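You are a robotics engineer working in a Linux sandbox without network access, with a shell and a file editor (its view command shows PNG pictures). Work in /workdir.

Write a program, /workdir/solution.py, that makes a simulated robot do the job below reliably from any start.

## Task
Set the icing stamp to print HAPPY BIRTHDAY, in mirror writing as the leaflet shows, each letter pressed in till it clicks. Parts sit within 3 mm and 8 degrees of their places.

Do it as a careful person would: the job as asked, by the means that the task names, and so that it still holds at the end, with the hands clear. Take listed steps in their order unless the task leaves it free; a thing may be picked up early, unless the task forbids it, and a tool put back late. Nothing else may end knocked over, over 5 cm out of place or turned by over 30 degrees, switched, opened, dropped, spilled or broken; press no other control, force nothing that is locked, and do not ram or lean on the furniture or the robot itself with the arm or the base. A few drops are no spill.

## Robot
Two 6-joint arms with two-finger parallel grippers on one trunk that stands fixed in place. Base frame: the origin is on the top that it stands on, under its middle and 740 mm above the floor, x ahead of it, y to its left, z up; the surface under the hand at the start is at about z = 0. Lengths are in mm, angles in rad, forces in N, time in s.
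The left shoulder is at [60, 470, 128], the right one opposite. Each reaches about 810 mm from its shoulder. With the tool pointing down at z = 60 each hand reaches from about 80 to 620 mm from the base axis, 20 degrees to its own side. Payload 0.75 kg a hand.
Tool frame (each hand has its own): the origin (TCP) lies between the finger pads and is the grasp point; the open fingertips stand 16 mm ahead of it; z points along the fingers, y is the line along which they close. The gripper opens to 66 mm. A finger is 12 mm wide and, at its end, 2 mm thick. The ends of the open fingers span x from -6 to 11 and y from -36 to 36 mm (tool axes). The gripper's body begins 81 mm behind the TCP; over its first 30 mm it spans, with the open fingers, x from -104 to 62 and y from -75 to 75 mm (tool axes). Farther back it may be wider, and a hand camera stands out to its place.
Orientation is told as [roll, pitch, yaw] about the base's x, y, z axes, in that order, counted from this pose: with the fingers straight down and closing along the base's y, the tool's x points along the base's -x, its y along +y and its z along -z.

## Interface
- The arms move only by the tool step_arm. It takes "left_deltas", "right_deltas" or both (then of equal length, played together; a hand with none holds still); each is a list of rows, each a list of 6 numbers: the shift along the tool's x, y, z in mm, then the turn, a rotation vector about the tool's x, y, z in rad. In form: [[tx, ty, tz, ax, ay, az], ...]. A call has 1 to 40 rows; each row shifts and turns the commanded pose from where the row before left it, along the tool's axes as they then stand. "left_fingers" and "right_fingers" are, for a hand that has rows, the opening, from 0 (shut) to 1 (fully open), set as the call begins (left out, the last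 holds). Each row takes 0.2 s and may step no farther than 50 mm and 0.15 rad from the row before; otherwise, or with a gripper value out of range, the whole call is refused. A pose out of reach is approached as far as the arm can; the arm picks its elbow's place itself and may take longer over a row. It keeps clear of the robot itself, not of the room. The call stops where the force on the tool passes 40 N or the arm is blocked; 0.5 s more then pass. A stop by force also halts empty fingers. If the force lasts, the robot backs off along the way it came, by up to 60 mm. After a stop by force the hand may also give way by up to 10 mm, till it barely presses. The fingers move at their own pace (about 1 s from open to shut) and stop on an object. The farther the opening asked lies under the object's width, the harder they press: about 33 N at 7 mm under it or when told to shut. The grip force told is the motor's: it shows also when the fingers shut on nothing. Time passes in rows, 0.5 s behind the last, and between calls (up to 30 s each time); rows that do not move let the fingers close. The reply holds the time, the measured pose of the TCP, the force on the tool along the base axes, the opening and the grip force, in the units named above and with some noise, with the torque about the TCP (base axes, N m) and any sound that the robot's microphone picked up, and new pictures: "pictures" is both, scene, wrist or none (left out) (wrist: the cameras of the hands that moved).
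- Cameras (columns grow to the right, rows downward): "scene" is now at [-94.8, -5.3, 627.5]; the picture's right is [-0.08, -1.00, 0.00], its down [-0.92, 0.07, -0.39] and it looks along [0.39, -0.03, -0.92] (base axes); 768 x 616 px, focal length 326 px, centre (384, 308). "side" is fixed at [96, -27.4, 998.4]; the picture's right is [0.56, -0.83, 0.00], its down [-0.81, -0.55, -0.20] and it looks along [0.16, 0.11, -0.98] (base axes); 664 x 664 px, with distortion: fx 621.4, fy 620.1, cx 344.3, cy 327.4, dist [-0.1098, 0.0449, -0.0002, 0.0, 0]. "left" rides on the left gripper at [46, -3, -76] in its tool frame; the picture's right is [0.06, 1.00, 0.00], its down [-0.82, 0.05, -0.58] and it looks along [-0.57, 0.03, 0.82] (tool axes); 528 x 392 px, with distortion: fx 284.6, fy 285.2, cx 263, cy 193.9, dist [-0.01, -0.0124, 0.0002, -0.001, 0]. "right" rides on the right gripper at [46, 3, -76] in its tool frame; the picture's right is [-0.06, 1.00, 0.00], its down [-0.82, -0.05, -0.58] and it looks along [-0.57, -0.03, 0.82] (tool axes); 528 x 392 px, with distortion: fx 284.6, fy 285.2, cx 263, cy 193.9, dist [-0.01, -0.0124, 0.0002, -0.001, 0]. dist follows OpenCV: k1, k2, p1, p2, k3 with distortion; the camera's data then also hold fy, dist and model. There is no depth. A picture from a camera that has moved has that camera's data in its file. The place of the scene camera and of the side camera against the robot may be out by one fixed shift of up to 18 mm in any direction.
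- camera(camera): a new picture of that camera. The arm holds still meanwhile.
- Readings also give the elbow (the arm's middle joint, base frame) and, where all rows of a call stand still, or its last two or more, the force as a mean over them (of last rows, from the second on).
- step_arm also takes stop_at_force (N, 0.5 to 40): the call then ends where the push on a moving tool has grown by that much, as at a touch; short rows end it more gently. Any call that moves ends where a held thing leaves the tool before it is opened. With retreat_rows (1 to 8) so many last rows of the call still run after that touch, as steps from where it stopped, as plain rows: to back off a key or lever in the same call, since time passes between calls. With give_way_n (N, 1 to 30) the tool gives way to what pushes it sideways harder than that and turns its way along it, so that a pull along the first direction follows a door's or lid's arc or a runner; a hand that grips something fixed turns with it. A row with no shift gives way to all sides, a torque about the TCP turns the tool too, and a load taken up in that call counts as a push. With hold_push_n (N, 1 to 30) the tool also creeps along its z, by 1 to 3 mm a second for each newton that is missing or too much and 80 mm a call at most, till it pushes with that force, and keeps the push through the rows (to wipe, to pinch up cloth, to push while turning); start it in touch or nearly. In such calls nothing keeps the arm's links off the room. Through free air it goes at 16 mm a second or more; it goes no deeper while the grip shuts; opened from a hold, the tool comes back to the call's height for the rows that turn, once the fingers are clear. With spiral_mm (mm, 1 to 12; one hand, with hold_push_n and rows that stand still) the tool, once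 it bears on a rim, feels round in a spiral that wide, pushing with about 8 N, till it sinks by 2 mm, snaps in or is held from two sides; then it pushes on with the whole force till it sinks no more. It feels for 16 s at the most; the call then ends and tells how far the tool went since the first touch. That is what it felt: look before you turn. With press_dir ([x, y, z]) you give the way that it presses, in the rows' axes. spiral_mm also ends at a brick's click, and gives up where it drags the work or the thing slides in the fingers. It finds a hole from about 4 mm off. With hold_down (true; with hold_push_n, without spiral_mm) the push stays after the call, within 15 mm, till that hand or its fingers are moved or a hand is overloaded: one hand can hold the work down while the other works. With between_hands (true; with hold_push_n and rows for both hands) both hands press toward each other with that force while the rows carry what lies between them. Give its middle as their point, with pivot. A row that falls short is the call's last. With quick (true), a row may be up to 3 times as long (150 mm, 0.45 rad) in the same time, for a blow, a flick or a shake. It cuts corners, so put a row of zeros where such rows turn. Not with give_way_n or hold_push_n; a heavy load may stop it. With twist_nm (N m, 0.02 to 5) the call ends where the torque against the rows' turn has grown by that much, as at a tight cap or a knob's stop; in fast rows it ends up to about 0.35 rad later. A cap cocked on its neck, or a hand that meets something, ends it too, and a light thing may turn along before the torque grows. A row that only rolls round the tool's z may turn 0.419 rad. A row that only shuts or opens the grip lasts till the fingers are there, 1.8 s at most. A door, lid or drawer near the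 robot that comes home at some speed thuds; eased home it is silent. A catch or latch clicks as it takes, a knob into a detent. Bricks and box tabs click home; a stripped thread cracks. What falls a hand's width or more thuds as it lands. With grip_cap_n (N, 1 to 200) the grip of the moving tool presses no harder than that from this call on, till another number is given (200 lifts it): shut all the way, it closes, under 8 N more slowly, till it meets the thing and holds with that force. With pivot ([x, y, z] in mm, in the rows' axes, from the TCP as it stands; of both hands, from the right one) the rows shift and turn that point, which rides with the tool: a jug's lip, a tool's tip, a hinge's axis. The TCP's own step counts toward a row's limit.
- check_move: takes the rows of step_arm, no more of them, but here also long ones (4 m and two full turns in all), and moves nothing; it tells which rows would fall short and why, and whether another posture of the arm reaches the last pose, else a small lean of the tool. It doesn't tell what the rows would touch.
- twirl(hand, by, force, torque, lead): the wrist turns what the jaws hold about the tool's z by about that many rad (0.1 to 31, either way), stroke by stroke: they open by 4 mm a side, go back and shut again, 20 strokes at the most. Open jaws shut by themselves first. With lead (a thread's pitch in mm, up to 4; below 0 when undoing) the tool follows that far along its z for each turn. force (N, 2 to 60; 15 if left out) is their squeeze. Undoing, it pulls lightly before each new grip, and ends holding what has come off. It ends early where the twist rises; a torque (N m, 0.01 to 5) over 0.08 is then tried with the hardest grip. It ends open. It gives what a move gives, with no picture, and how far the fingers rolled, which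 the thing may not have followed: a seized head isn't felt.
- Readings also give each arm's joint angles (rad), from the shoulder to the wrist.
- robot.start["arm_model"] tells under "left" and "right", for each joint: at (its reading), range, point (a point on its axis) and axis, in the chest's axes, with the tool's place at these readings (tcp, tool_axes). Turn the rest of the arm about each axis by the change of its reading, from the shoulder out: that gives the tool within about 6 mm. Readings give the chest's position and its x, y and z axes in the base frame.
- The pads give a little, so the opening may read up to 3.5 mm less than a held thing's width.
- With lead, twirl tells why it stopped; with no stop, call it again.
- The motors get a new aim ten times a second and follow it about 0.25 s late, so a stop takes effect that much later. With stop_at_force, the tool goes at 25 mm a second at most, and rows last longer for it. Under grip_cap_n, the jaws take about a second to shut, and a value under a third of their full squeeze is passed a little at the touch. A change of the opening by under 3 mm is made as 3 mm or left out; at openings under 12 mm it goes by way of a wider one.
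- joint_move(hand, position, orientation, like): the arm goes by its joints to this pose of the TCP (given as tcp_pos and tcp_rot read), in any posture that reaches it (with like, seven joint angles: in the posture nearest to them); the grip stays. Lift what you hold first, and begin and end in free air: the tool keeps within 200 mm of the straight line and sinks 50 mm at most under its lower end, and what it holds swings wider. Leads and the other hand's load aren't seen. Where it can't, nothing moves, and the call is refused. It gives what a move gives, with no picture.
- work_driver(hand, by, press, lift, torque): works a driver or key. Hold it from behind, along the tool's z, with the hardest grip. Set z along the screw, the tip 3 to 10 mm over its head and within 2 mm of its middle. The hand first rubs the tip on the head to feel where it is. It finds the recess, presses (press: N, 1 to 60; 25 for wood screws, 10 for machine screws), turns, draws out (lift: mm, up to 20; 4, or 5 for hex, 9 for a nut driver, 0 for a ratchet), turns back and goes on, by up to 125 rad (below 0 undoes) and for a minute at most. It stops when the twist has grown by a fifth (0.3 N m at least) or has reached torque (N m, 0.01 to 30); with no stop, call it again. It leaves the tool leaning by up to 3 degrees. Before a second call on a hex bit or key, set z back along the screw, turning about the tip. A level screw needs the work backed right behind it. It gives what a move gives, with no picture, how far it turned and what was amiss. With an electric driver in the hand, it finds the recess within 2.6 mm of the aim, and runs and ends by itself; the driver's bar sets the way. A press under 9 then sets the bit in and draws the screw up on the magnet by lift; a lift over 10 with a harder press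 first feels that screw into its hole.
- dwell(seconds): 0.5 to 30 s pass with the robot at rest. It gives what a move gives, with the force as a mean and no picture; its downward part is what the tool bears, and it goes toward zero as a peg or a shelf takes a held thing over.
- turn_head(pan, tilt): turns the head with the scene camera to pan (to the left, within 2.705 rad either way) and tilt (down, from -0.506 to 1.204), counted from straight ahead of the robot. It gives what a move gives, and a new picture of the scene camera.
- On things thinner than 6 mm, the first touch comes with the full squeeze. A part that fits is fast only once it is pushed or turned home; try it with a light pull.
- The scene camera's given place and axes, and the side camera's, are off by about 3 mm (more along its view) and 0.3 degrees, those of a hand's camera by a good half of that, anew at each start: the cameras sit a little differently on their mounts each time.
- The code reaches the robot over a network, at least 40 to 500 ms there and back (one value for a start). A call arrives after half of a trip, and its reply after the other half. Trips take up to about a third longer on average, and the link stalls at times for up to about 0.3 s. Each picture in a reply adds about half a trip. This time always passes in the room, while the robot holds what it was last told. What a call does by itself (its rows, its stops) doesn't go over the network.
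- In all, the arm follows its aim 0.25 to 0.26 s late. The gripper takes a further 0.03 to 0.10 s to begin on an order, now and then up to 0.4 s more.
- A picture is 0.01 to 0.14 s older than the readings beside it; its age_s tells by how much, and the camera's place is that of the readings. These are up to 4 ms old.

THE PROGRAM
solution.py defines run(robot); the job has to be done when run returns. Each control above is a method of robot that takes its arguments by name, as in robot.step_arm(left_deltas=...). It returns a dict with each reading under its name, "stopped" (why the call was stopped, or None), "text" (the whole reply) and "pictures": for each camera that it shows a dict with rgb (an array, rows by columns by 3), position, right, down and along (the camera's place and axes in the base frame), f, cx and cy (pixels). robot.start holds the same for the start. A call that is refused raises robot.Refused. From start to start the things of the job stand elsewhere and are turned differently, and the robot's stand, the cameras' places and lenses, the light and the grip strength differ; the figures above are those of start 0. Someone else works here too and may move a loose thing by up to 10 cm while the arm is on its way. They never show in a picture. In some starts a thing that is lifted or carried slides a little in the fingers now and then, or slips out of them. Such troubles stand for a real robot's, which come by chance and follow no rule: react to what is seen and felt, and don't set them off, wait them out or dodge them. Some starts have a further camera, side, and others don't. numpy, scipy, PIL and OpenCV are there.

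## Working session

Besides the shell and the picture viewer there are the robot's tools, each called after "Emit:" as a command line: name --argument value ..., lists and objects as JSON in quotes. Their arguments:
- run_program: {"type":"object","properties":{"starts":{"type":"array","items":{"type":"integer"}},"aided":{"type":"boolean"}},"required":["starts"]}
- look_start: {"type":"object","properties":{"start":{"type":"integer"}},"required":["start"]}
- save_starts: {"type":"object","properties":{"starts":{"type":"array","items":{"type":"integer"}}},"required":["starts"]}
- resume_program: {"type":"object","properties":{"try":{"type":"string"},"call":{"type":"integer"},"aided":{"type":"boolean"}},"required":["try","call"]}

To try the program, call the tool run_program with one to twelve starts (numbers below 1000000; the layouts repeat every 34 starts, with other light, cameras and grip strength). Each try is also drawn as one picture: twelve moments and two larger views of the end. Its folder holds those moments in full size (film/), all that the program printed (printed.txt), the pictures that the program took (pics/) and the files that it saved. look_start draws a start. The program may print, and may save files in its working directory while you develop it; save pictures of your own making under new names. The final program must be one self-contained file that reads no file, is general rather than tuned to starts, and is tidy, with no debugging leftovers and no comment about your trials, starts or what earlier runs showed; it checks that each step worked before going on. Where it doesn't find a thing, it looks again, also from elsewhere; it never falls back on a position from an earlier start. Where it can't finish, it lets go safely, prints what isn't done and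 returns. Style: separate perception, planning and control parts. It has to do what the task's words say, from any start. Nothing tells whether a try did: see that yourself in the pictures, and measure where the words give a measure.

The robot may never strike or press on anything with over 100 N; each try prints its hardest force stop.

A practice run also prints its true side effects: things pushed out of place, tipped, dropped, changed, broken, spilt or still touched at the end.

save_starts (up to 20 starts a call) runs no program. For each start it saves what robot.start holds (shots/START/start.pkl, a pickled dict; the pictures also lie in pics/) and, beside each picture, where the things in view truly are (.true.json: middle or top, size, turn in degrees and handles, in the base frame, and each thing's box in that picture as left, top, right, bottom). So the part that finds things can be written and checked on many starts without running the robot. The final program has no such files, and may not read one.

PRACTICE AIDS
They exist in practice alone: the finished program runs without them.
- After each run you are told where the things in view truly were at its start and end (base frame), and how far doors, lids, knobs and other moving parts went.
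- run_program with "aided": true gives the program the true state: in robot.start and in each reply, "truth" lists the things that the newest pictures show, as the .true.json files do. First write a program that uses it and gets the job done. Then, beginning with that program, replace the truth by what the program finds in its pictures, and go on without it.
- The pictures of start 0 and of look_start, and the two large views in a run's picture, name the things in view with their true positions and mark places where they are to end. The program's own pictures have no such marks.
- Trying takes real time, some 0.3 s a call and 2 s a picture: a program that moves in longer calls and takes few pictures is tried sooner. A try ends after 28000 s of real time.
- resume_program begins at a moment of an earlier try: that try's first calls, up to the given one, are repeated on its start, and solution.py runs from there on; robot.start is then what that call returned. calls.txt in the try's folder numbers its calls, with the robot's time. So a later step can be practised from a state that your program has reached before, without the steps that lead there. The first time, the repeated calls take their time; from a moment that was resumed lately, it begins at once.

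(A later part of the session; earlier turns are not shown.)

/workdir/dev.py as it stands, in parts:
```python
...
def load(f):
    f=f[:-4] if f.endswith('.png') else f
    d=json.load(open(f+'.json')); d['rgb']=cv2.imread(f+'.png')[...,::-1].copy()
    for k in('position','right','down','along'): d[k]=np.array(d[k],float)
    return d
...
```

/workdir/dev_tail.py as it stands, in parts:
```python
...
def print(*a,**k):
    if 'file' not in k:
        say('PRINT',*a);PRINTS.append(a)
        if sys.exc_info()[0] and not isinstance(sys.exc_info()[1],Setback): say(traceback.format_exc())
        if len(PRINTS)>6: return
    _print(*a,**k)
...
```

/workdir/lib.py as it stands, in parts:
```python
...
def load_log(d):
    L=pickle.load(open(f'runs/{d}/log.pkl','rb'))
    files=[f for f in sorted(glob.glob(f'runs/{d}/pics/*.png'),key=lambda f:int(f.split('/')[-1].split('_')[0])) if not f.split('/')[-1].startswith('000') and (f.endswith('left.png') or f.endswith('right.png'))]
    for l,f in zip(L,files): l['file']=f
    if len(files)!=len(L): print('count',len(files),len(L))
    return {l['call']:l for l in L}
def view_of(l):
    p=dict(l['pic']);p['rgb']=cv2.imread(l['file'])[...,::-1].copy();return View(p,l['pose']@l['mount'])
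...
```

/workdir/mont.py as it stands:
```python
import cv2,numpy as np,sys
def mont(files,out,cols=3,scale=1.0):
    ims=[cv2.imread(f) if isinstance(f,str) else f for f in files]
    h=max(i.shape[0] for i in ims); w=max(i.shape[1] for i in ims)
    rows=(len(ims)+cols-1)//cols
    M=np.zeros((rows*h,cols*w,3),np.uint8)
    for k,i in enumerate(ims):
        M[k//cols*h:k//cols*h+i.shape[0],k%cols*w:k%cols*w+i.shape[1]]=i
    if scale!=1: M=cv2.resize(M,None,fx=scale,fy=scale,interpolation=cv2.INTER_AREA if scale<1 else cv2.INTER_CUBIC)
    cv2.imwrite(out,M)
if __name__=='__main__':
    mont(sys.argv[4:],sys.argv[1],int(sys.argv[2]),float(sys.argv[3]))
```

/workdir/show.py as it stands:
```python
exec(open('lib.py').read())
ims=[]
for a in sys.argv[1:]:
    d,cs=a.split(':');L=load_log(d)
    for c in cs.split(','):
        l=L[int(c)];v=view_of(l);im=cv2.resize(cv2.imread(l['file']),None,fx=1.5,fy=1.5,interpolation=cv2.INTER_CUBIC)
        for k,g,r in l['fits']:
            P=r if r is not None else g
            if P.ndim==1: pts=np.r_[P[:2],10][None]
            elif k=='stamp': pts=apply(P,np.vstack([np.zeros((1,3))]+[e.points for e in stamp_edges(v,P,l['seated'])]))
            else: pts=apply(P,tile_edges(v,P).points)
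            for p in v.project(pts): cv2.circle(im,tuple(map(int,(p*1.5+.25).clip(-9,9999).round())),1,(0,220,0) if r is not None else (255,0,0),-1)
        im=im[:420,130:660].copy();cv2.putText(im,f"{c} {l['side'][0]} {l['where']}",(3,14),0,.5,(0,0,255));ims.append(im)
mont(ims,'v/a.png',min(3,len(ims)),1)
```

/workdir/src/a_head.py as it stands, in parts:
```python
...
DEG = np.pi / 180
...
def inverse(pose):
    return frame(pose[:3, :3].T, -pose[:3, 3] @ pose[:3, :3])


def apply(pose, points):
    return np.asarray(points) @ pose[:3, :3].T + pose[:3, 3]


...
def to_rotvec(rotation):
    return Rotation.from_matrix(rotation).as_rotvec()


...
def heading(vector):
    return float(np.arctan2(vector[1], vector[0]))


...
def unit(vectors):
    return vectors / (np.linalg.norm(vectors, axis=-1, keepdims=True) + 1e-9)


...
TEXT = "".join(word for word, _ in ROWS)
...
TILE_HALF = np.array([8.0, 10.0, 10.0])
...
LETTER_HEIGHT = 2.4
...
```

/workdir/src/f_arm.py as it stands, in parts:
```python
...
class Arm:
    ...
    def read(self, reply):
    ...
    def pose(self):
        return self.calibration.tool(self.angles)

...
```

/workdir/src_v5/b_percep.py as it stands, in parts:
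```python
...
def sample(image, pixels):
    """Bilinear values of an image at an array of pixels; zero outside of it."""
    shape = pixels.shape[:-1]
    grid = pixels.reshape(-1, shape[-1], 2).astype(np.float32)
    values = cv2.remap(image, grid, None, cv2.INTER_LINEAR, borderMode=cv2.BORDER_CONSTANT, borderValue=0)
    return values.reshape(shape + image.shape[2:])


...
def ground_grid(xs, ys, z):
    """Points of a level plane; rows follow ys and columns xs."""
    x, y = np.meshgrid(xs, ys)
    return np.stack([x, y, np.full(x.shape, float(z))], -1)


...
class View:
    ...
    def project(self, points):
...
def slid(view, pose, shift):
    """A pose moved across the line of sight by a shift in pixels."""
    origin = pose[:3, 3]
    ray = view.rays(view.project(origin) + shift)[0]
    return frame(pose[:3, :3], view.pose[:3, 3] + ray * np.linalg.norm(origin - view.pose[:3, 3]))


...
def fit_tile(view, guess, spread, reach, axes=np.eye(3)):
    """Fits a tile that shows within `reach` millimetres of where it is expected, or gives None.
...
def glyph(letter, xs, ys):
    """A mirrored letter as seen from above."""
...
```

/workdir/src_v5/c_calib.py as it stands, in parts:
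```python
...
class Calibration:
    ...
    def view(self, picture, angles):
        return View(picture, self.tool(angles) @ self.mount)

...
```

```bash
cd /workdir && sed -n 330,596p src/b_percep.py
```

```text
        return None
    fit = fit_pose(view, guess @ frame(origin=RIM * Z), lambda _: groups, spread, radii)
    fit.pose = fit.pose @ frame(origin=-RIM * Z)
    return fit if fit.matched >= 30 and fit.share > 0.6 else None


def find_stamp(view, seated):
    """The stamp's pose anywhere on the table, or None."""
    xs, ys = np.arange(-60.0, 640.0, 2), np.arange(-300.0, 640.0, 2)
    pink = sample(view.pink, view.project(ground_grid(xs, ys, RIM))) > 0.5
    count, labels, stats, _ = cv2.connectedComponentsWithStats(pink.astype(np.uint8))
    best = (0.35, None)
    for label in range(1, count):
        if not 4000 < 4 * stats[label, cv2.CC_STAT_AREA] < 30000:
            continue
        rows, columns = np.nonzero(labels == label)
        centre, (long, short), angle = cv2.minAreaRect(np.c_[xs[columns], ys[rows]].astype(np.float32))
        yaw = angle * DEG + (np.pi / 2 if long < short else 0)
        yaws = [yaw + half + turn * DEG for half in (0, np.pi) for turn in np.arange(-6, 6.1, 1)]
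        best = max(best, search_stamp(view, centre, yaws, 25, seated), key=lambda found: found[0])
    if best[1] is None:
        return None
    fit = fit_stamp(view, best[1], [0.004, 0.004, 0.02, 5, 5, 1.5], (2, 1.5, 1.5), seated)
    return fit and laid_flat(fit.pose)


def fit_stamp_roughly_seen(view, expected):
    """Fits the empty stamp in a view whose camera may be off by some degrees, or gives None."""
    yaws = heading(expected[:3, 0]) + np.arange(-12, 12.1, 2) * DEG
    guess = search_stamp(view, expected[:2, 3], yaws, 55, [], (-6, 0, 6))[1]
    fit = fit_stamp(view, guess, [0.08] * 3 + [10] * 3, (6, 5, 4, 3, 2), [])
    return fit_stamp(view, fit.pose if fit else guess, [0.08] * 3 + [10] * 3, (4, 3, 2, 1.5), [])


def fit_stamp_nearby(view, expected, seated):
    """The stamp's pose as a hand's camera sees it from close by, or None if it is not where expected."""
    yaws = heading(expected[:3, 0]) + np.arange(-6, 6.1, 2) * DEG
    guess = search_stamp(view, expected[:2, 3], yaws, 110, seated)[1]
    fit = fit_stamp(view, guess, [0.3 * DEG, 0.3 * DEG, 2 * DEG, 3, 3, 2], (5, 4, 3, 2, 1.5), seated)
    return fit.pose if fit and distance(fit.pose, expected) < 14 else None


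# ---- The table as a whole ---------------------------------------------------
def leaflet_edges(margin=0.0, count=20):
    outline = leaflet_corners(margin)
    return line_edges(list(zip(outline, np.roll(outline, -1, 0))), count, step_to_bright, 0.05)


def find_leaflet(view, y_range, rise):
    """The pose of a leaflet at the back of the table, or None; its foot may seem off the table by `rise`."""
    bright = np.log(blur(cv2.morphologyEx(view.rgb[..., 0], cv2.MORPH_CLOSE, disc(5)), 1.2) + 10)
    places = ground_grid(np.arange(330.0, 660, 6), np.arange(*y_range, 6.0), 0).reshape(-1, 1, 3)
    best = (0.3, None)
    for yaw in np.arange(-12, 12.1, 3) * DEG:
        inner, outer = (sample(bright, view.project(places + leaflet_edges(margin, 12).points @ rot_z(yaw).T))
                        for margin in (-8, 8))
        scores = (np.clip((inner - outer) / 0.15, -1, 1) * (np.minimum(inner, outer) > np.log(0.3 * view.white))).mean(1)
        if scores.max() > best[0]:
            best = (scores.max(), frame(rot_z(yaw), places[scores.argmax(), 0]))
    if best[1] is None:
        return None
    fit = fit_pose(view, best[1], lambda _: [leaflet_edges()], [0.005, 0.005, 0.05, 12, 12, rise], (7, 5, 3, 2, 1.5))
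    return fit.pose if fit.share > 0.7 else None


def tile_likeness(colours):
    """A map that peaks on tiles, made from logarithmic colours: they are pale, bear red and stand out sharply."""
    letters = cv2.morphologyEx(np.maximum(colours[..., 0] - colours[..., 1], 0), cv2.MORPH_TOPHAT, disc(17))
    pale = cv2.morphologyEx(colours.min(2) + 1.8 * np.maximum(letters - 0.03, 0), cv2.MORPH_CLOSE, disc(5))
    sharp = (cv2.morphologyEx(colours[..., 0], cv2.MORPH_TOPHAT, disc(15)) - 0.03).clip(0, 0.2)
    return blur(pale, 2) + 1.2 * blur(sharp, 3)


def find_tile_spots(view):
    """Middles (x, y) of the small white things on the table."""
    step = 1.5
    xs, ys = np.arange(-30.0, 680.0, step), np.arange(-290.0, 600.0, step)
    pale = tile_likeness(np.log(sample(view.rgb, view.project(ground_grid(xs, ys, 14))) + 10))
    peaks = (pale >= cv2.dilate(pale, np.ones((15, 15)))) & (pale > np.log(0.5 * view.white))
    spots = []
    for row, column in np.argwhere(peaks[9:-9, 9:-9]) + 9:
        around = np.percentile(sample(pale, ring(22 / step) + [column, row]), 80)
        if pale[row, column] - around < 0.1:
            continue
        top, left = max(row - 16, 0), max(column - 16, 0)
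        patch = pale[top:row + 17, left:column + 17] > (pale[row, column] + around) / 2
        labels = cv2.connectedComponents(patch.astype(np.uint8))[1]
        rows, columns = np.nonzero(labels == labels[row - top, column - left])
        spot = np.array([xs[0], ys[0]]) + step * np.array([left + columns.mean(), top + rows.mean()])
        fits = 60 < len(rows) * step ** 2 < 800 and max(np.ptp(rows), np.ptp(columns)) * step < 40
        if fits and all(np.linalg.norm(spot - other) > 14 for other in spots):
            spots.append(spot)
    return spots


# ---- Tiles ------------------------------------------------------------------
RESTING = [0.7 * DEG, 0.7 * DEG, 6 * DEG, 4, 4, 1.5]


def tile_edges(view, pose, half=TILE_HALF, count=7):
    """The edges of a rounded box that the camera can see."""
    eye = apply(inverse(pose), view.pose[:3, 3])
    core = half - TILE_ROUND
    lines = []
    for along, first, second in ((0, 1, 2), (1, 2, 0), (2, 0, 1)):
        for signs in product((-1, 1), repeat=2):
            normals = np.eye(3)[[first, second]] * np.array(signs)[:, None]
            middle = normals.sum(0) * core
            facing = normals @ unit(eye - middle)
            if facing.max() < 0.1:
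                continue
            outward = unit(normals.sum(0))
            if facing.min() < 0.1:
                outward = unit(np.cross(eye - middle, np.eye(3)[along]))
                outward *= np.sign(outward @ normals[facing.argmin()])
            reach = np.eye(3)[along] * half
            lines.append([middle + TILE_ROUND * outward + side * reach for side in (-1, 1)])
    return line_edges(lines, count, any_step)


def hits_box(eye, rays, low, high):
    """Distance along each ray to a box, infinite where it misses."""
    a, b = (low - eye) / (rays + 1e-9), (high - eye) / (rays + 1e-9)
    enter, leave = np.minimum(a, b).max(-1), np.maximum(a, b).min(-1)
    return np.where(enter < leave, enter, np.inf)


def letter_evidence(view, poses):
    """For each pose of one tile, how well the red in the picture agrees with where its letter would show."""
    centre = poses[0][:3, 3]
    span = np.arange(-21, 21.1, 0.5) * view.scale_at(centre)
    pixels = view.project(centre) + np.stack(np.meshgrid(span, span), -1)
    plain = np.median(sample(view.redness, pixels[34:51, 34:51]).clip(None, 0.06))
    red = np.clip((sample(view.redness, pixels).ravel() - plain - 0.03) / 0.1, 0, 1)
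    rays = view.rays(pixels)
    scores = []
    for pose in poses:
        eye, local = apply(inverse(pose), view.pose[:3, 3]), rays @ pose[:3, :3]
        body = hits_box(eye, local, -TILE_HALF, TILE_HALF)
        low, high = np.r_[-LETTER_HALF, TILE_HALF[2]], np.r_[LETTER_HALF, TILE_HALF[2] + LETTER_HEIGHT]
        shown = hits_box(eye, local, low, high) < body
        near = hits_box(eye, local, low - [1, 1, 0], high + 1) < body + 1
        scores.append(0.25 * (red[near].sum() - 0.2 * max(shown.sum() - 4 * red[near].sum(), 0)))
    return np.array(scores)


def likeliest_poses(view, poses, reach, count):
    """Of some poses of a tile, each moved level by up to `reach`, those whose edges the picture bears out best."""
    guesses = []
    for pose in poses:
        pixels = int(np.ceil(reach * view.scale_at(pose[:3, 3])))
        shift, response = best_shift(view, pose, [tile_edges(view, pose, count=5)], pixels)
        guesses.append((response, frame(pose[:3, :3], view.on_level(view.project(pose[:3, 3]) + shift, pose[2, 3])[0])))
    return [pose for _, pose in sorted(guesses, key=lambda guess: -guess[0])[:count]]


def find_resting_tile(view, near):
    """The body of a tile that rests on the table near a spot, or None; the side of its letter is left open."""
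    def merit(fit):
        usual = abs(fit.pose[2, 0]) > 0.5 or letter_evidence(view, [fit.pose])[0] > 20
        return tile_contrast(view, fit.pose) + 0.5 * fit.share + 0.1 * usual

    trials = []
    for rest, yaws in ((rot_y(-np.pi / 2), np.arange(0, 90, 6)), (np.eye(3), np.arange(0, 180, 6))):
        trials += likeliest_poses(view, [frame(rot_z(yaw) @ rest, (*near, rest_height(rest))) for yaw in yaws * DEG], 17, 2)
    fits = [fit_tile(view, pose, [DEG, DEG, 0.2, 9, 9, 1.0], 1) for pose in trials]
    return max(filter(None, fits), key=merit, default=None)


def confirmed_spot(view, spot):
    """The middle of the tile that a close view plainly shows near a spot, clear of the fingers; or None."""
    if view.shows([*spot, 14] + ring(22) @ [X, Y]).mean() < 0.9:
        return None
    fit = find_resting_tile(view, spot)
    return fit.pose[:2, 3] if fit and fit.share > 0.75 and view.shows(apply(fit.pose, corners(*tile_box()))).all() else None


def find_fallen_tile(views, stamp, seated):
    """The pose of a loose tile's body on the stamp that several views bear out best, or None."""
    def merit(pose):
        return sum(best_shift(view, pose, [tile_edges(view, pose)], 1)[1] * paleness(view, pose) for view in views)

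    seats = [stamp @ socket_pose(index) for index in seated]
    poses = [pose for view in views for pose in poses_hiding_pink(view, stamp, seats)]
    return max((pose for pose in poses if all(distance(pose, seat) > 15 for seat in seats)), key=merit, default=None)


def poses_hiding_pink(view, stamp, seats):
    """Poses of a tile that explain why a part of the stamp shows pale, besides the tiles in their seats."""
    bare = view.without(*(apply(seat, corners(*tile_box(1.5))) for seat in seats))
    plate = view.project(apply(stamp, ground_grid(*(np.arange(3 - half, half - 2) for half in PLATE_HALF), FLOOR)))
    hidden = cv2.morphologyEx(sample(bare.pale, plate), cv2.MORPH_CLOSE, disc(5))
    hidden = cv2.morphologyEx(hidden, cv2.MORPH_OPEN, disc(7)) > 0.5
    if hidden.sum() < 70:
        return []
    fits = []
    for height in (RIM + 6, RIM + 24):
        middle = view.on_level(np.median(plate[hidden], 0), height)[0]
        poses = [frame(rotation, middle) for rotation in Rotation.random(700, 0).as_matrix()]
        fits += [fit_tile(view, pose, [0.3, 0.3, 0.3, 6, 6, 7], 0) for pose in likeliest_poses(view, poses, 10, 14)]
    return [fit.pose for fit in fits if fit and paleness(view, fit.pose) > 0.6]


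def paleness(view, pose):
    """The share of a tile's body that shows pale."""
    inside = np.array(list(product(np.linspace(-0.8, 0.8, 5), repeat=3))) * TILE_HALF
    return float(sample(view.pale, view.project(apply(pose, inside))).mean())


def tile_contrast(view, pose):
    return best_shift(view, pose, [tile_edges(view, pose)], 0)[1]


def fit_tile(view, guess, spread, reach, axes=np.eye(3)):
    """Fits a tile that shows within `reach` millimetres of where it is expected, or gives None.

    A letter's strokes can pass for edges, so the fit also starts from all sides of the best match.
    """
    scale, shifts = view.scale_at(guess[:3, 3]), [np.zeros(2)]
    if reach:
        match = best_shift(view, guess, [tile_edges(view, guess)], int(reach * scale))[0]
        shifts += [match + 4 * scale * np.array(way) for way in ((0, 0), (1, 0), (-1, 0), (0, 1), (0, -1))]
    fits = [fit_pose(view, slid(view, guess, shift), lambda pose: [tile_edges(view, pose)], spread, (3, 2.5, 2, 1.5), axes)
            for shift in shifts]
    fit = max(fits, key=lambda fit: fit.share + tile_contrast(view, fit.pose))
    return fit if fit.share > 0.6 and fit.matched >= 20 and tile_contrast(view, fit.pose) > 0.3 else None


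def letter_sides(pose):
    """The four poses in which a tile's body looks the same, with the letter on different faces."""
    return [pose @ frame(rot_x(quarter * np.pi / 2)) for quarter in range(4)]


def glyph(letter, xs, ys):
    """A mirrored letter as seen from above."""
    points = ground_grid(-xs, ys, 0)[..., :2]
    gap = np.full(points.shape[:2], np.inf)
    for stroke in FONT[letter]:
        for a, b in zip(np.array(stroke[:-1]), np.array(stroke[1:])):
            part = np.clip((points - a) @ (b - a) / ((b - a) @ (b - a)), 0, 1)
            gap = np.minimum(gap, np.linalg.norm(points - a - part[..., None] * (b - a), axis=2))
    return np.clip((STROKE_RADIUS - gap) / 0.9 + 0.6, 0, 1).astype(np.float32)


def read_letter(view, pose):
    """The letter on a tile's face and the tile's pose with its head toward +y, or None if it is not plain."""
    xs, ys = np.arange(-8.5, 8.6, 0.25), np.arange(-10.5, 10.6, 0.25)
    face = ground_grid(xs, ys, TILE_HALF[2] + LETTER_HEIGHT / 2)
    scores = {}
    for turned in (False, True):
        ink = sample(view.redness, view.project(apply(pose @ HALF_TURN if turned else pose, face)))
        for letter in FONT:
            if not (turned and letter in REVERSIBLE):
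                match = cv2.matchTemplate(ink, glyph(letter, xs[6:-6], ys[6:-6]), cv2.TM_CCOEFF_NORMED)
                scores[letter, turned] = float(match.max())
    first, second = sorted(scores, key=scores.get, reverse=True)[:2]
    if scores[first] < 0.7 or scores[first] - scores[second] < 0.03:
        return None
    return first[0], pose @ HALF_TURN if first[1] else pose


def shows_other_letter(view, pose, letter):
    """Whether a tile plainly bears another letter, or this one upside down."""
    reading = read_letter(view, pose)
    return reading is not None and (reading[0] != letter or reading[1][:3, 1] @ pose[:3, 1] < 0)
```

```bash
cd /workdir && cat > w12.py <<'EOF'
exec(open('lib.py').read())
import re
np.set_printoptions(precision=1)
for d in sorted(glob.glob('runs/02[3-6]_*')):
    L=pickle.load(open(d+'/log.pkl','rb'))
    T=open(d+'/trace.txt').read()
    holds={int(m[1]):np.array(m[2].split(),float) for m in re.finditer(r'\[(\d+)\]\s+hold \[([^\]]*)\]',T)}
    out=[];prev=None
    for l in L:
        if l['where']=='sight_socket' and l['call'] in holds:
            g=l['fits'][0][1];h=inverse(g)@l['pose']
            first=prev is None or l['call']-prev>14
            prev=l['call']
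            tilt=np.degrees(np.arcsin(h[0,2])*np.sign(h[0,0]))
            out.append((l['call'],tilt,holds[l['call']]))
    big=[(c,round(t),h) for c,t,h in out if abs(h[1])>3.5 or abs(h[3])>2.5 or abs(h[5])>2.5]
    st=L[-1]['stamp']
    print(d[5:],len(out),'stamp',st[:2,3].round(),round(np.degrees(heading(st[:3,0]))),'tilted',sum(abs(t)>8 for c,t,h in out),'big',len(big))
    for b in big[:6]: print('     ',b)
EOF
python w12.py
```

```text
023_start66 26 stamp [317. 151.] -88 tilted 2 big 3
      (1306, 24, array([ 0.1,  3.7, -0.4,  0.4,  0.4, -1.1]))
      (1664, -2, array([ 0.5, -1.6,  0.7,  0.2, -0. , -2.6]))
      (1688, -1, array([ 0.4, -0.6, -1. , -1. , -0.3,  2.8]))
023_start67 26 stamp [388. 218.] 8 tilted 0 big 5
      (424, 0, array([ 0.1, -1.6,  0.1, -3.1, -0. , -1. ]))
      (427, -2, array([ 0.1, -2.3, -0.1, -3.4, -0. , -0.9]))
      (1080, 0, array([-0.3, -2. ,  0.7, -1.1,  0.2,  3.3]))
      (1083, -2, array([-0.3, -2. ,  0.3, -1.1,  0.2,  3.4]))
      (1706, 0, array([-0.3, -1. ,  0.3, -0.4,  0.2,  2.6]))
023_start68 28 stamp [313. 159.] -88 tilted 0 big 1
      (441, 0, array([-0.2, -1. ,  0.4, -2.2,  0. , -2.7]))
024_start102 26 stamp [313. 160.] -91 tilted 0 big 0
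024_start105 30 stamp [134. 277.] 29 tilted 14 big 5
      (658, 24, array([ 0.1, -0.8, -0.2, -1. , -0.2,  2.6]))
      (665, 23, array([-1. , 18.9, -1.2,  1.8, -0.2, -4.1]))
      (701, -27, array([ 0. , -4.4, -0.4, -2.5, -0. , -0.3]))
      (835, 24, array([-0.1, -0.4, -0.3, -0.9, -0.2,  3. ]))
      (842, 24, array([-0.2,  3.8, -1.3,  0.1, -0.3, -0.7]))
024_start106 26 stamp [311. 129.] -172 tilted 0 big 0
024_start108 26 stamp [274. 245.] -100 tilted 0 big 4
      (320, 0, array([-0.2, -0.1,  0.3, -0.1,  0.1,  3.3]))
      (323, 0, array([-0.3, -0.4,  0.4, -0.2,  0.1,  3.3]))
      (1083, 0, array([ 0.2, -0.8, -0.2, -1.7, -0.1, -3.3]))
      (1087, -1, array([ 0. , -1.1, -0.6, -2. , -0.2, -2.8]))
024_start111 28 stamp [271. 187.] 132 tilted 0 big 6
      (775, 0, array([ 0.3,  2.2,  0.1,  2.7, -0.1,  1.3]))
      (777, -2, array([ 0.7,  2.3,  0.1,  2.8, -0.2,  1.4]))
      (908, 0, array([-0. ,  1.3,  0.3,  2.9, -0. ,  0.8]))
      (910, -1, array([-0.1,  1.7,  0.6,  3. , -0. ,  0.8]))
      (916, -2, array([ 0.2,  1.2,  0.2,  3. , -0.1,  1.3]))
      (919, -1, array([-0.2,  1.5,  0.4,  2.9,  0. ,  0.7]))
024_start112 26 stamp [262. 165.] -93 tilted 0 big 0
024_start115 28 stamp [300.  86.] -179 tilted 0 big 0
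024_start117 26 stamp [131. 237.] -18 tilted 14 big 2
      (507, 24, array([ -0. , -10.2,  -0. ,  -1.1,  -0.1,   3.3]))
      (511, 14, array([ 0.4, -5.1,  0.7, -0.1,  0.2,  0.6]))
024_start119 26 stamp [174. 148.] -139 tilted 0 big 2
      (909, 0, array([ 0.7, -0.8, -0.1, -2.8, -0.3,  1.2]))
      (911, -1, array([ 1.2, -1.2, -0.1, -3.2, -0.5,  2. ]))
024_start121 26 stamp [173. 210.] -76 tilted 2 big 1
      (713, -2, array([-0. , -2.5, -0.1, -2.7, -0.3,  0.1]))
025_start105 26 stamp [145. 213.] 28 tilted 0 big 0
025_start127 26 stamp [315. 169.] -90 tilted 0 big 3
      (400, 0, array([ 0.4, -0.9,  0.1, -1.7, -0.2,  2.8]))
      (402, -1, array([ 0.2, -1.3, -0.2, -2.1, -0.2,  3.4]))
      (931, 0, array([-0.2, -0.6, -0.2, -3. , -0. ,  0.3]))
025_start128 26 stamp [390. 130.] -104 tilted 0 big 2
      (817, 0, array([ 0.6,  1.4,  0.1,  2.9,  0. , -0.9]))
      (820, -1, array([ 0.6,  2.1,  0. ,  3.1,  0. , -0.9]))
025_start129 26 stamp [310. 167.] 28 tilted 0 big 0
025_start130 26 stamp [339. 165.] -87 tilted 0 big 2
      (675, 0, array([ 0.2, -0.3, -0.2, -2.1, -0.2,  3.3]))
      (680, 0, array([ 0.8, -0.4,  0.2, -2. , -0.3,  2.9]))
025_start131 28 stamp [232. 136.] 8 tilted 0 big 3
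      (510, 0, array([-0.6, -1.7,  0.1, -1.8,  0.1, -2.9]))
      (523, -2, array([ 0. , -1.8,  0. , -1.8, -0.1, -3.1]))
      (526, -2, array([-0.4, -1.7,  0.5, -1.6,  0.1, -3.7]))
026_start117 44 stamp [206. 294.] -22 tilted 28 big 22
      (378, 12, array([-0.5,  1.1,  0.4,  0.5,  0.2,  2.6]))
      (380, 13, array([-1.2,  0.8,  0.7,  0.3,  0.4,  2.9]))
      (403, 12, array([ 0.9,  1.8,  0.7,  4.5, -0.2,  2. ]))
      (411, 14, array([ 1.3,  6.6,  0.4,  3.4, -0.3, -0.9]))
      (413, 19, array([ 1.6,  6.7, -0.2,  3.4, -0.5, -1. ]))
      (489, 24, array([ 0.2, -4.1, -0.8, -0.4, -0.2,  3.3]))
026_start119 26 stamp [172. 131.] -139 tilted 0 big 0
026_start132 26 stamp [299. 161.] -89 tilted 0 big 2
      (734, 0, array([ 0.6,  4.4,  0.6,  1.7, -0.2, -2.7]))
      (737, 4, array([-0. ,  4.7,  0.3,  1.8,  0. , -3.1]))
026_start133 26 stamp [304. 161.] -94 tilted 0 big 2
      (820, 0, array([ 0.9, -0.2,  0.1,  0.2, -0.1, -2.7]))
      (918, -1, array([-0.2, -0.7, -0.2, -0.5,  0.1,  2.9]))
026_start134 26 stamp [314. 155.] -90 tilted 0 big 8
      (404, 0, array([-0.7, -0.5,  0.3,  0.9,  0.2,  2.8]))
      (406, -1, array([-0.5, -1.3,  0.2,  0.4,  0.2,  2.9]))
      (707, -1, array([-0.7, -2.7,  0.1, -0.1,  0.1,  2.6]))
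      (753, 0, array([-0.4,  0.2, -0.4, -0. , -0. ,  3.5]))
      (755, 0, array([-0.6, -0.3, -0. , -0.4,  0.1,  3.9]))
      (807, 0, array([ 0.4, -1. , -0.5,  1.8, -0.3, -3.1]))
026_start135 26 stamp [402. 215.] 10 tilted 0 big 0
```

```bash
cd /workdir && cat truths.py | head -20; cat sim_plan.py | head -60
```

```text
import json,glob,pickle,sys
def truth(s):
    T={}
    for f in glob.glob(f'shots/{s}/pics/*.true.json'):
        for t in json.load(open(f))['things']:
            T[(t['name'],tuple(t.get('centre',t.get('top',[0]))))]=t
    return list(T.values())
if __name__=='__main__':
  for s in range(20,34):
    st=pickle.load(open(f'shots/{s}/start.pkl','rb'))
    print('==',s,list(st['pictures']),st['left_tcp_pos'],st['right_tcp_pos'],st['head pan, tilt'],st['pictures']['scene']['position'],st['pictures']['scene']['f'],st['pictures']['left']['f'])
    o=[]
    for t in truth(s):
        n=t['name']
        if 'tile' in n: o.append(f"{n[0]}({t['centre'][0]:.0f},{t['centre'][1]:.0f},{t['centre'][2]:.0f};{t['yaw']:.0f},{t['tilt']})")
        else: print('   ',n,t.get('centre'),t.get('size'),t.get('yaw'))
    print('   ',' '.join(o))
exec(open('lib.py').read())
from truths import truth
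from multiprocessing import Pool
LEAF=pickle.load(open('leaflets.pkl','rb'));SEED=int(sys.argv[3]) if len(sys.argv)>3 else 0;SHAKE=sys.argv[4] if len(sys.argv)>4 else ''
def one(s):
    rng=np.random.default_rng(s+100*SEED)
    t0=time.time();T=truth(s);t=[t for t in T if t['name']=='icing stamp'][0];st=pickle.load(open(f'shots/{s}/start.pkl','rb'))
    W=Workplace();P={h:Planner(Linkage(h)) for h in('left','right')};Ta=Tactics(P,W,lambda h,p,room,play:next(P[h].routes(at[h],backed(p,30),34,room,False),None) is not None);out=[];hi=[]
    at={h:tool_of(st,h) for h in P}
    def go(side,goal,op,room,laden=False):
        p=next(P[side].routes(at[side],goal,op,room,laden),None)
        if p is None: pickle.dump((side,at[side],goal,op,room.__dict__,laden),open(f'/tmp/nr{s}.pkl','wb'));out.append(f'NOROUTE{side[0]}{apply(at[side],TIP).round()}{apply(goal,TIP).round()}')
        elif laden: hi.append(max(apply(x,TIP)[2] for x in p))
        at[side]=goal
    for h in P: go(h,P[h].parking,66,W.room())
    W.stamp=frame(rot_z(t['yaw']*DEG),[*t['centre'][:2],0]);W.leaflet,W.neighbour=LEAF[s];dx,dy=W.neighbour[:2,3]-[445,-461]
    for h,n in(('left',10),('right',6)):
        vs=Ta.stamp_viewpoints(h,n);out.append(len(vs))
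        for v in vs+[P[h].parking]: go(h,v,66,W.room())
    W.doubt=2.;true={}
    for t in T:
        if 'tile' in t['name'] and t['tilt']:
            k=Tile(np.array(t['centre'][:2],float));W.tiles.append(k)
            true[k]=(frame(rot_z(rng.uniform(0,6.28))@rot_y(np.pi/2)@rot_z(np.pi*rng.integers(2)),[*t['centre'][:2],8]),t['name'][0].upper())
    for l,x,y in(('E',238,354),('V',177,0),('L',304,-54)):
        k=Tile(np.array([x+dx,y+dy],float));W.tiles.append(k);true[k]=(frame(rot_z(1.57),[*k.spot,10]),l)
    if 's' in SHAKE:
        for _ in range(300):
            a=rng.uniform(0,6.28);S=shifted(W.stamp,rot_z(a)@X*rng.uniform(40,100))@frame(rot_z(rng.uniform(-.4,.4)))
            pts=apply(S,ground_grid(np.linspace(-102,102,21),np.linspace(-46,46,10),10).reshape(-1,3))
            if Room(W.furniture()+[k.solid for k in W.tiles]).distances(pts).min()>0 and pts[:,0].min()>-50: W.stamp=S;out.append(f'S{S[:2,3].round()}');break
    if 't' in SHAKE:
        for k in W.tiles[:13:2]:
            for _ in range(300):
                q=k.spot+(rot_z(rng.uniform(0,6.28))@X*rng.uniform(40,100))[:2]
                if W.room(k).distances(np.r_[q,8][None])[0]>20 and q[0]>-30: k.spot=q;true[k][0][:2,3]=q;break
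    def do(k,idx):
        m=Ta.move(k,idx)
        if m is None: out.append(f'FAIL{k.spot.round()}');return False
        g=m.grip;go(g.side,backed(k.pose@g.hold,30),g.opening,W.room());go(g.side,backed(m.place@g.hold,30),20,W.room(k),True)
        out.append(g.side[0]+('U' if is_upright(m.place) else 's')+('' if g.is_square else 'x')+(f'({g.spare:.0f})' if g.spare<3 else ''));k.put(levelled(m.place));return True
    for i,l in enumerate(TEXT):
        while k:=W.candidate(l):
            if k.pose is None:
                v=next(Ta.viewpoints(k.spot),None)
                if v is None: out.append(f'NOVIEW{k.spot}')
                else: go(v[0],v[1],34,W.room())
                k.put(true[k][0])
            if is_upright(k.pose): k.letter=true[k][1]
            if k.letter not in(l,None): continue
            g=Ta.setting_grip(k,i) if k.letter else None
            if g: break
            k.moves+=1;k.setbacks+=k.moves>4
            if k.letter: out.append('re')
            if not do(k,i if k.letter else None): k.setbacks+=3
        if k is None: out.append('MISSING');continue
        tl=np.arccos(-g.hold[2,2])/DEG;out.append(l+(f'{tl:.0f}' if tl>1 else '')+'.')
        go('left',backed(k.pose@g.hold,30),g.opening,W.room());go('left',W.stamp@socket_pose(i,33)@g.hold,20,W.room(k),True)
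        W.tiles.remove(k);W.seated.append(i)
    odd=[o for o in out[2:] if o not in('lU','ls') and not(len(o)==2 and o[1]=='.')]
```

```bash
cd /workdir && grep -v "stops so far" runs/026_start117/trace.txt | awk -F'[][]' '($2>=400 && $2<=429)||($2>=488 && $2<=510)' | grep -v "read \|stamp at\|nearby" | cut -c1-200; rm -f v/a.png; python show.py 026_start117:403,411,413,428,489,509
```

```text
[401]    sight_socket tile (42, 43) [-0.4  0.5 -0.1  0.1 -0.1 -0.6]
[401]      hold [ 0.5 -0.3  0.1 -0.2 -0.1  0.7]
[402]      settle (1.5,) 1 [-0.   0.  -0.  -0.2  0.1  0.1]
[403]    sight_socket tile (24, 26) [-1.1 -1.9 -0.6 -3.8  1.4 -1.7]
[403]      hold [ 0.9  1.8  0.7  4.5 -0.2  2. ]
[404]      settle (0.7,) 1 [ 0.  -0.1  0.  -0.3 -0.3 -0.8]
[405]    advance bottom [-0.7 -0.2  7.6] [ 0.2  0.5 -0.1] force [-5.7  4.8 -1.9] w 18.9
[406]    advance bottom [0.4 0.3 5.7] [0.1 0.2 0. ] force [-0.2 -1.7  3.5] w 18.9
[407]    advance bottom [0.2 0.5 4.8] [0.  0.1 0.1] force [ 1.4  2.  21.6] w 18.9
[408]    press bottom [0.8 1.  4.4] [ 0.3 -0.4 -1. ] force [-4.1 -3.6 29.6] w 18.9
[409]    press bottom [0.6 1.  4.5] [ 0.2 -0.3 -0.9] force [ 2.3  2.4 19.4] w 18.9
[411]    sight_socket tile (21, 22) [-2.  -4.4  0.2  2.4 -1.   2. ]
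[411]      hold [ 1.3  6.6  0.4  3.4 -0.3 -0.9]
[412]      settle (1.5,) 1 [-0.2 -0.  -0.1 -0.2  0.4 -0.1]
[413]    sight_socket tile (22, 23) [-0.3 -0.1  0.7  0.1  0.1  0. ]
[413]      hold [ 1.6  6.7 -0.2  3.4 -0.5 -1. ]
[418]      settle (0.7,) 5 [-0.3 -0.3 -0.2  0.2 -0.2  0.6]
[419]    advance bottom [-0.5 -0.   7.3] [ 0.3  0.3 -0.4] force [-4.9  5.9  0.2] w 18.9
[420]    advance bottom [-0.8  0.2  4.4] [ 0.1 -0.1 -0.3] force [3.8 0.  2.9] w 18.9
[421]    advance bottom [-0.2  0.   1. ] [ 0.2 -0.1 -0.2] force [ 0.  -0.4  7.7] w 18.9
[422]    press bottom [-0.2  0.4  0.3] [ 0.5 -0.5 -1. ] force [-4.3 -3.2 29.7] w 18.9
[423]    press bottom [-0.4  0.4  0.6] [ 0.5 -0.3 -0.7] force [-0.5  3.   8.5] w 18.9
[424]    press bottom [ 0.5  0.6 -0.8] [ 1.1 -1.  -2.1] force [-5.8 -4.2 36. ] w 19.0
[425]    press bottom [ 0.5  0.5 -0.8] [ 0.4 -0.3 -0.7] force [-0.5  2.   7.7] w 19.0
[428]    sight_socket tile None 
[428] PRINT Setback: the tile is not to be seen in the fingers.
[489]    sight_socket tile (24, 28) [ 1.1  4.   0.8 -0.9  0.3 -2.5]
[489]      hold [ 0.2 -4.1 -0.8 -0.4 -0.2  3.3]
[490]      settle (1.5,) 1 [-0.1 -0.1 -0.1  0.1 -0.   0.1]
[491]    sight_socket tile (22, 22) [-0.3 -1.  -0.3  0.1 -0.1  1. ]
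[491]      hold [ 0.1 -3.1 -0.5 -0.2 -0.1  2.1]
[492]      settle (0.7,) 1 [0.2 0.1 0.6 0.1 0.  0. ]
[493]    advance bottom [ 0.9 -0.2  8.5] [-0.1 -0.   0.3] force [ 2.5 -0.3  3.9] w 18.8
[494]    advance bottom [ 0.5 -0.2  6.3] [-0.1 -0.   0.1] force [ 1.8 -1.7  3.7] w 18.8
[495]    advance bottom [ 0.8 -0.2  5.5] [-0.2 -0.1 -0.2] force [-0.6  2.7 23.4] w 18.8
[496]    press bottom [1.1 0.5 5. ] [ 0.5 -0.8 -1.9] force [-3.9 -5.2 26.6] w 18.9
[497]    press bottom [0.8 0.3 5. ] [ 0.1 -0.5 -0.7] force [ 0.6  2.1 23.5] w 18.9
[499]    sight_socket tile (20, 20) [ 0.5  1.3 -0.4 -0.1  0.1  0.1]
[499]      hold [ 0.1 -4.5 -0.2 -0.5 -0.1  2.2]
[500]      settle (1.5,) 1 [ 0.2 -0.1 -0.5  0.6 -0.5  0. ]
[501]    sight_socket tile (20, 20) [-0.   0.3 -0.1 -0.2  0.   0.2]
[501]      hold [ 0.3 -4.8 -0.1 -0.4 -0.1  2.1]
[502]      settle (0.7,) 1 [ 0.  -0.3 -0.2  0.  -0.1  0.3]
[503]    advance bottom [-0.4  0.3  7.4] [ 0.2 -0.3 -0.1] force [ 2.  -0.6  2. ] w 18.9
[504]    advance bottom [ 0.1 -0.2  5.3] [ 0.3 -0.1 -0.1] force [-0.2  0.4  5.4] w 18.9
[505]    advance bottom [ 0.1 -0.2  5.1] [-0.  -0.2 -0.7] force [ 1.2 -0.3 24.6] w 18.9
[506]    press bottom [0.2 0.4 4.9] [ 0.6 -0.7 -2. ] force [-6.  -2.5 29. ] w 18.9
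[507]    press bottom [0.1 0.4 4.9] [ 0.3 -0.5 -1.4] force [-2.1  4.1 21.3] w 18.9
[509]    sight_socket tile None 
[509] PRINT Setback: the tile is not to be seen in the fingers.
```

View /workdir/v/a.png

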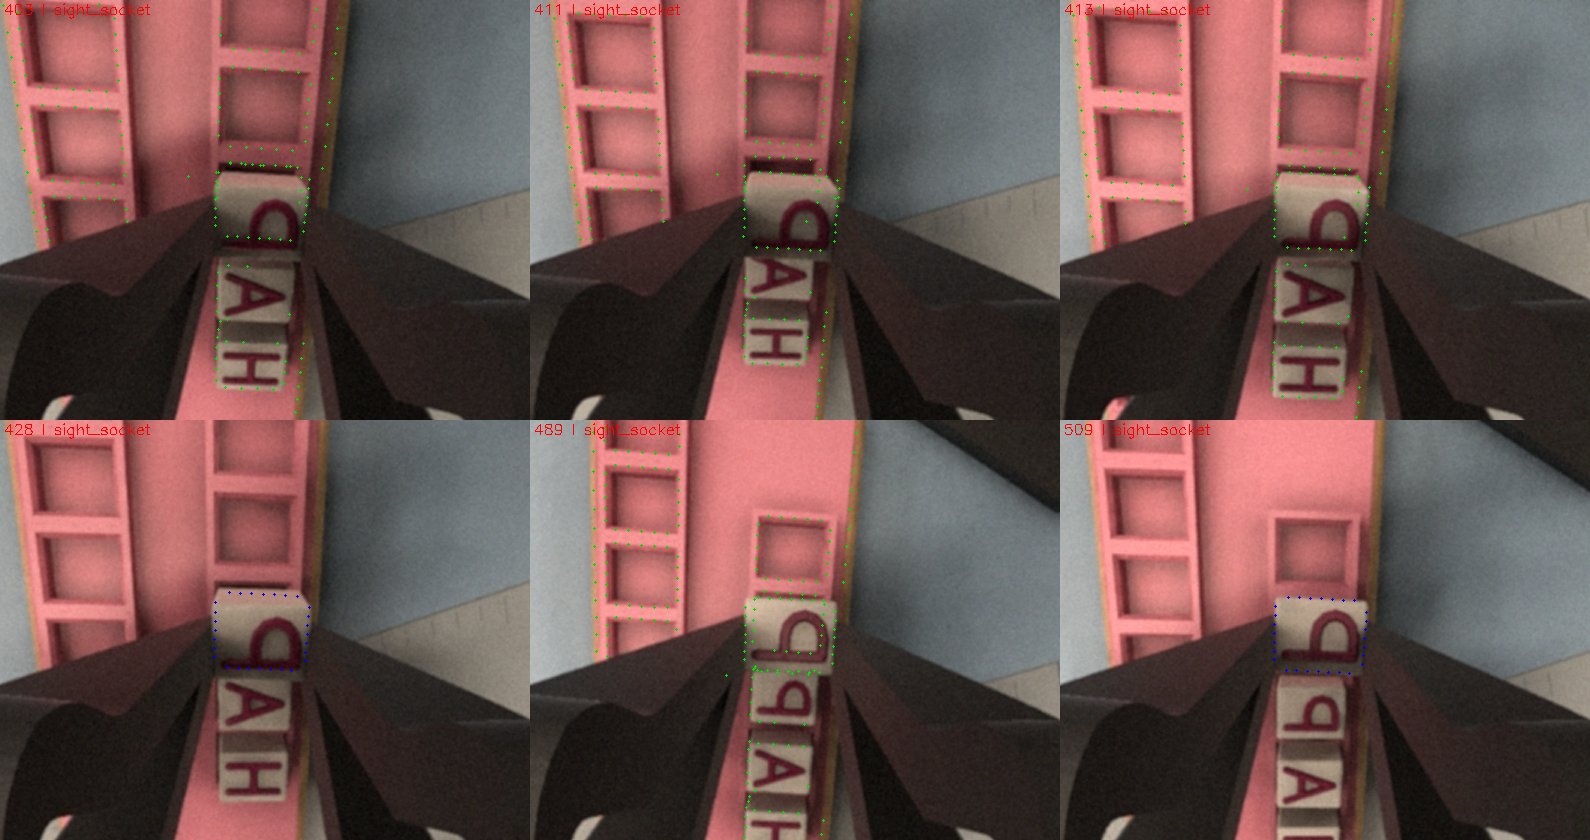

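```bash
cd /workdir && export OMP_NUM_THREADS=1 && cat > w13.py <<'EOF'
exec(open('lib.py').read())
import re
np.set_printoptions(precision=1)
def letter_shift(view,pose,letter,reach):
    xs, ys = np.arange(-7 - reach, 7.1 + reach, 0.25), np.arange(-11, 11.1, 0.25)
    face = ground_grid(xs, ys, TILE_HALF[2] + LETTER_HEIGHT / 2)
    ink = sample(view.redness, view.project(apply(pose, face)))
    n=int(4*reach)
    match = cv2.matchTemplate(ink, glyph(letter, xs[n:-n], ys[8:-8]), cv2.TM_CCOEFF_NORMED)
    _,s,_,(c,r)=cv2.minMaxLoc(match)
    return s,np.array([(c-n)/4,(r-8)/4,0])
def held(view,guess,letter,axes):
    s,sh=letter_shift(view,guess,letter,7)
    top=apply(guess,11.2*Z)
    start=slid(view,guess,view.project(top+guess[:3,:3]@sh)-view.project(top))
    eye=unit(apply(inverse(start),view.pose[:3,3]))
    pitch=6 if abs(eye[0])>0.4 else 1
    return s,abs(eye[0]),fit_tile(view,start,[1.5*DEG,pitch*DEG,1.5*DEG,3,0.5,2],0,axes)
rows=[]
for d in sorted(glob.glob('runs/02[3-6]_*')):
    L=load_log(d[5:]);T=open(d+'/trace.txt').read()
    sets=[(int(m[1]),int(m[2])) for m in re.finditer(r'\[(\d+)\] SET (\d+)',T)]
    nominal=None;last=None
    for c,l in L.items():
        if l['where']!='sight_socket': continue
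        st=[s for s in sets if s[0]<c][-1]
        g,r=l['fits'][0][1:]
        if st!=last: nominal=hold=inverse(g)@l['pose']
        last=st;v=view_of(l);letter=TEXT[st[1]]
        s,e,f=held(v,l['pose']@inverse(hold),letter,l['pose'][:3,:3])
        if f is not None: hold=inverse(f.pose)@l['pose']
        def cmp(a,b):
            P=inverse(b)@a;return np.r_[to_rotvec(P[:3,:3])/DEG,apply(P,-10*Z)+10*Z]
        dd=None if f is None or r is None else cmp(f.pose,r)
        if dd is not None: rows.append(np.r_[s,e,f.share,f.matched,dd])
        if dd is None or abs(dd[1])>2 or abs(dd[3:5]).max()>0.8 or s<0.7 or abs(dd[5])>2:
            print(d[5:],c,letter,f'{s:.2f} {e:.2f}',f and (f.matched,f.expected),dd,'vs nominal',f and cmp(f.pose,l['pose']@inverse(nominal)))
R=np.array(rows);np.set_printoptions(precision=2);print(len(R));print(np.percentile(R,[1,10,50,90,99],axis=0))
EOF
time python w13.py
```

```text
023_start66 1306 B 0.94 0.03 (27, 28) [ 0.3  3.5 -0.  -1.2  0.1 -0.2] vs nominal [ 0.3 -0.2  0.4  0.  -0.3  1.5]
023_start66 1612 H 0.95 0.44 (41, 45) [-0.4  3.2 -0.1 -0.1 -0.   0.3] vs nominal [0.9 0.1 0.2 1.5 0.1 0.2]
024_start105 665 P 0.94 0.01 (22, 28) [-0.6 19.  -0.9 -7.4 -0.4 -2.5] vs nominal [ 0.4  0.1  0.4  0.  -0.  -3.4]
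024_start105 842 P 0.94 0.01 (21, 28) [ 0.1  3.7  0.1 -2.3  0.  -0.4] vs nominal [ 0.2 -0.2  1.4 -0.6  0.1 -0.5]
024_start105 858 P 0.60 0.07 None None vs nominal None
024_start108 849 P 0.95 0.43 (43, 49) [-0.1  2.9  0.5 -0.1 -0.   0.2] vs nominal [ 0.5 -0.1  0.2  0.5 -0.   0. ]
024_start117 507 P 0.95 0.02 (25, 25) [ -0.3 -10.2   0.3   3.4  -0.1   2.1] vs nominal [-0.3  0.   0.4 -0.4  0.   0.3]
024_start117 511 P 0.92 0.02 (22, 23) [ 0.  -5.   0.2  1.7  0.   0.1] vs nominal [-0.4  0.1 -0.5 -0.6 -0.2  0.4]
024_start117 653 Y 0.95 0.01 (27, 28) [ 0.1 -2.4 -0.1  0.8  0.   0.1] vs nominal [ 0.2  0.3  0.5 -1.8  0.  -0.5]
024_start119 857 T 0.96 0.43 (45, 49) [-0.5 -2.2  0.2  0.5 -0.  -1.1] vs nominal [-2.1  0.9 -0.2  1.3 -0.4 -2.4]
026_start117 403 P 0.93 0.23 (40, 45) [ 0.5  2.2  0.   3.7 -0.   1. ] vs nominal [-0.4  0.4 -0.7  0.1 -0.2 -1.2]
026_start117 411 P 0.92 0.23 (43, 45) [-0.5  7.3 -0.1  0.3 -0.2 -0.7] vs nominal [-1.8  0.7 -0.6  0.1 -0.5 -0.8]
026_start117 413 P 0.94 0.24 (40, 42) [-0.2  6.6 -0.3  0.3 -0.1 -1.2] vs nominal [-1.8 -0.2 -0.2  0.2 -0.4 -1.3]
026_start117 428 P 0.91 0.22 (41, 44) None vs nominal [-1.7  1.7  1.4 -1.6 -0.4  3.4]
026_start117 489 P 0.94 0.02 (23, 28) [ 0.  -4.  -0.2  1.4  0.   0.2] vs nominal [-0.2  0.2  0.6 -0.4 -0.1 -2.3]
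026_start117 491 P 0.95 0.03 None None vs nominal None
026_start117 499 P 0.95 0.03 None None vs nominal None
026_start117 501 P 0.94 0.03 None None vs nominal None
026_start117 509 P 0.94 0.03 None None vs nominal None
026_start117 648 Y 0.95 0.03 (23, 28) [ 0.2 -3.6 -0.   1.2  0.1  0. ] vs nominal [ 0.1  0.2  0.4  0.8  0.1 -1.9]
026_start117 650 Y 0.96 0.03 (22, 23) [ 0.4 -2.7 -0.1  0.9  0.1  0.1] vs nominal [ 0.5  0.1 -0.3  0.9  0.1 -0.9]
026_start117 932 D 0.93 0.02 (25, 28) [ 0.3 -8.1 -0.1  4.6  0.1  0.4] vs nominal [ 0.1  0.2  0.1 -0.2  0.  -3. ]
026_start117 934 D 0.92 0.03 (23, 25) [  0.9 -16.4  -0.2  10.1   0.1   1.1] vs nominal [ 0.3  0.2 -0.4 -0.  -0.1 -1. ]
026_start117 944 D 0.92 0.03 (20, 23) [  1.2 -17.3  -1.5   9.7   0.2   3.2] vs nominal [ 0.8  0.2 -0.6  0.   0.2 -0.9]
026_start117 946 D 0.93 0.03 (24, 25) [ -0.4 -19.   -0.8   4.7  -0.2   1. ] vs nominal [ 1.1  0.2 -0.3  0.1  0.2 -0.5]
026_start117 963 D 0.92 0.03 (21, 23) [ -0.9 -23.9  -1.1   6.4  -0.3   1.9] vs nominal [ 1.5  0.1 -1.2  0.1  0.2  0.3]
026_start117 965 D 0.92 0.02 (25, 26) [ -0.8 -27.9  -1.2   9.   -0.5   5.1] vs nominal [ 1.9  0.  -0.5  0.1  0.4 -0.4]
026_start117 979 D 0.93 0.02 (25, 27) [ -0.3 -27.1  -1.1   8.6  -0.3   5.1] vs nominal [ 2.2  0.  -0.4  0.   0.4 -0.6]
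026_start117 982 D 0.93 0.02 (23, 24) [ -1.4 -23.   -1.3  11.2  -0.5   4.3] vs nominal [ 2.5 -0.  -0.6  0.1  0.6 -0.5]
026_start117 1001 D 0.92 0.02 (26, 26) [ -1.5 -27.5  -0.4   8.7  -0.4   5.1] vs nominal [ 2.7  0.1  0.4 -0.1  0.8 -1. ]
026_start117 1003 D 0.93 0.02 (26, 26) [ -1.9 -29.   -0.6   9.4  -0.7   4.9] vs nominal [ 2.7  0.1  0.3 -0.   0.7 -0.6]
026_start117 1081 A 0.95 0.03 (25, 27) [-0.3 -9.1 -0.1  3.  -0.1  1.7] vs nominal [-0.2  0.1 -0.1  0.4 -0.1 -0.4]
026_start117 1084 A 0.93 0.03 (23, 25) [ 0.  -5.8 -0.3  1.9 -0.   0.3] vs nominal [ 0.2  0.2 -0.8  0.2 -0.1  0.2]
026_start117 1107 Y 0.96 0.03 (20, 28) [ 0.4 -3.2 -0.1  1.1  0.1 -0.1] vs nominal [ 0.3  0.2  0.2  0.3  0.1 -0.3]
026_start119 720 T 0.95 0.40 (44, 49) [ 0.  -2.2 -0.   0.5  0.1 -1. ] vs nominal [-1.2  0.8 -0.2 -0.6 -0.1 -1.3]
026_start132 734 B 0.91 0.41 (42, 43) [ 0.9  5.7  0.6 -0.7  0.2  2. ] vs nominal [ 0.3  1.2  0.1 -0.5  0.2  4.3]
026_start132 737 B 0.92 0.43 (42, 43) [ 0.6  6.8 -0.2 -0.7  0.1  1.5] vs nominal [ 0.7  2.1 -0.4 -0.6  0.1  4.2]
677
[[  0.88   0.02   0.83  22.    -0.91 -17.68  -0.74  -0.34  -0.4   -0.69]
 [  0.91   0.39   0.91  40.    -0.09  -0.13  -0.09  -0.02  -0.02  -0.07]
 [  0.93   0.42   0.98  44.     0.    -0.01   0.01   0.     0.    -0.  ]
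 [  0.96   0.44   1.    47.     0.09   0.05   0.1    0.03   0.03   0.08]
 [  0.97   0.46   1.    49.     0.43   3.3    0.42   6.95   0.1    2.02]]
real	0m23.648s
user	0m22.544s
sys	0m0.490s
```

```bash
cd /workdir && rm -f v/a.png; python show.py 024_start105:842,858 026_start132:734 023_start66:1612 024_start108:849 024_start119:857; grep -v "stops so far" runs/024_start105/trace.txt | awk -F'[][]' '($2>=835 && $2<=860)' | grep -v "read \|stamp at\|nearby" | cut -c1-200
```

```text
[835]    sight_socket tile (26, 28) [-0.1  0.4  0.3  0.7  0.5 -2.9]
[835]      hold [-0.1 -0.4 -0.3 -0.9 -0.2  3. ]
[841]      settle (1.5,) 6 [-0.8 -0.4 -1.4  0.7  2.  -0.9]
[842]    sight_socket tile (22, 28) [ 1.7 -3.8  1.   0.2  0.1  3. ]
[842]      hold [-0.2  3.8 -1.3  0.1 -0.3 -0.7]
[850]      settle (0.7,) 8 [-1.3 -0.7 -1.5  1.2  0.1  0.6]
[851]    advance bottom [-0.2  1.1  6.5] [-0.2  0.1 -2.1] force [-3.9  3.5 -0.4] w 18.8
[852]    advance bottom [-0.1 -0.7  6.5] [-1.1  0.2 -1.5] force [ 2.8 -2.4  6.5] w 18.8
[853]    advance bottom [-0.4 -1.7  5.4] [-1.2  0.4 -1.8] force [ 1.4 11.2 29.2] w 19.0
[854]    press bottom [18.6  0.4 -2.1] [-3.1 -5.6 -8.8] force [-9.2 -5.3 36.1] w 18.9
[855]    press bottom [ 1.  -1.1 -1.9] [-1.1 -0.4 -2.6] force [1.2 0.8 0.9] w 18.9
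[858]    sight_socket tile (23, 27) [-0.4  1.5 -0.3  2.1 -3.6 -3.4]
[858] PRINT Setback: the stamp is not where it was.
```

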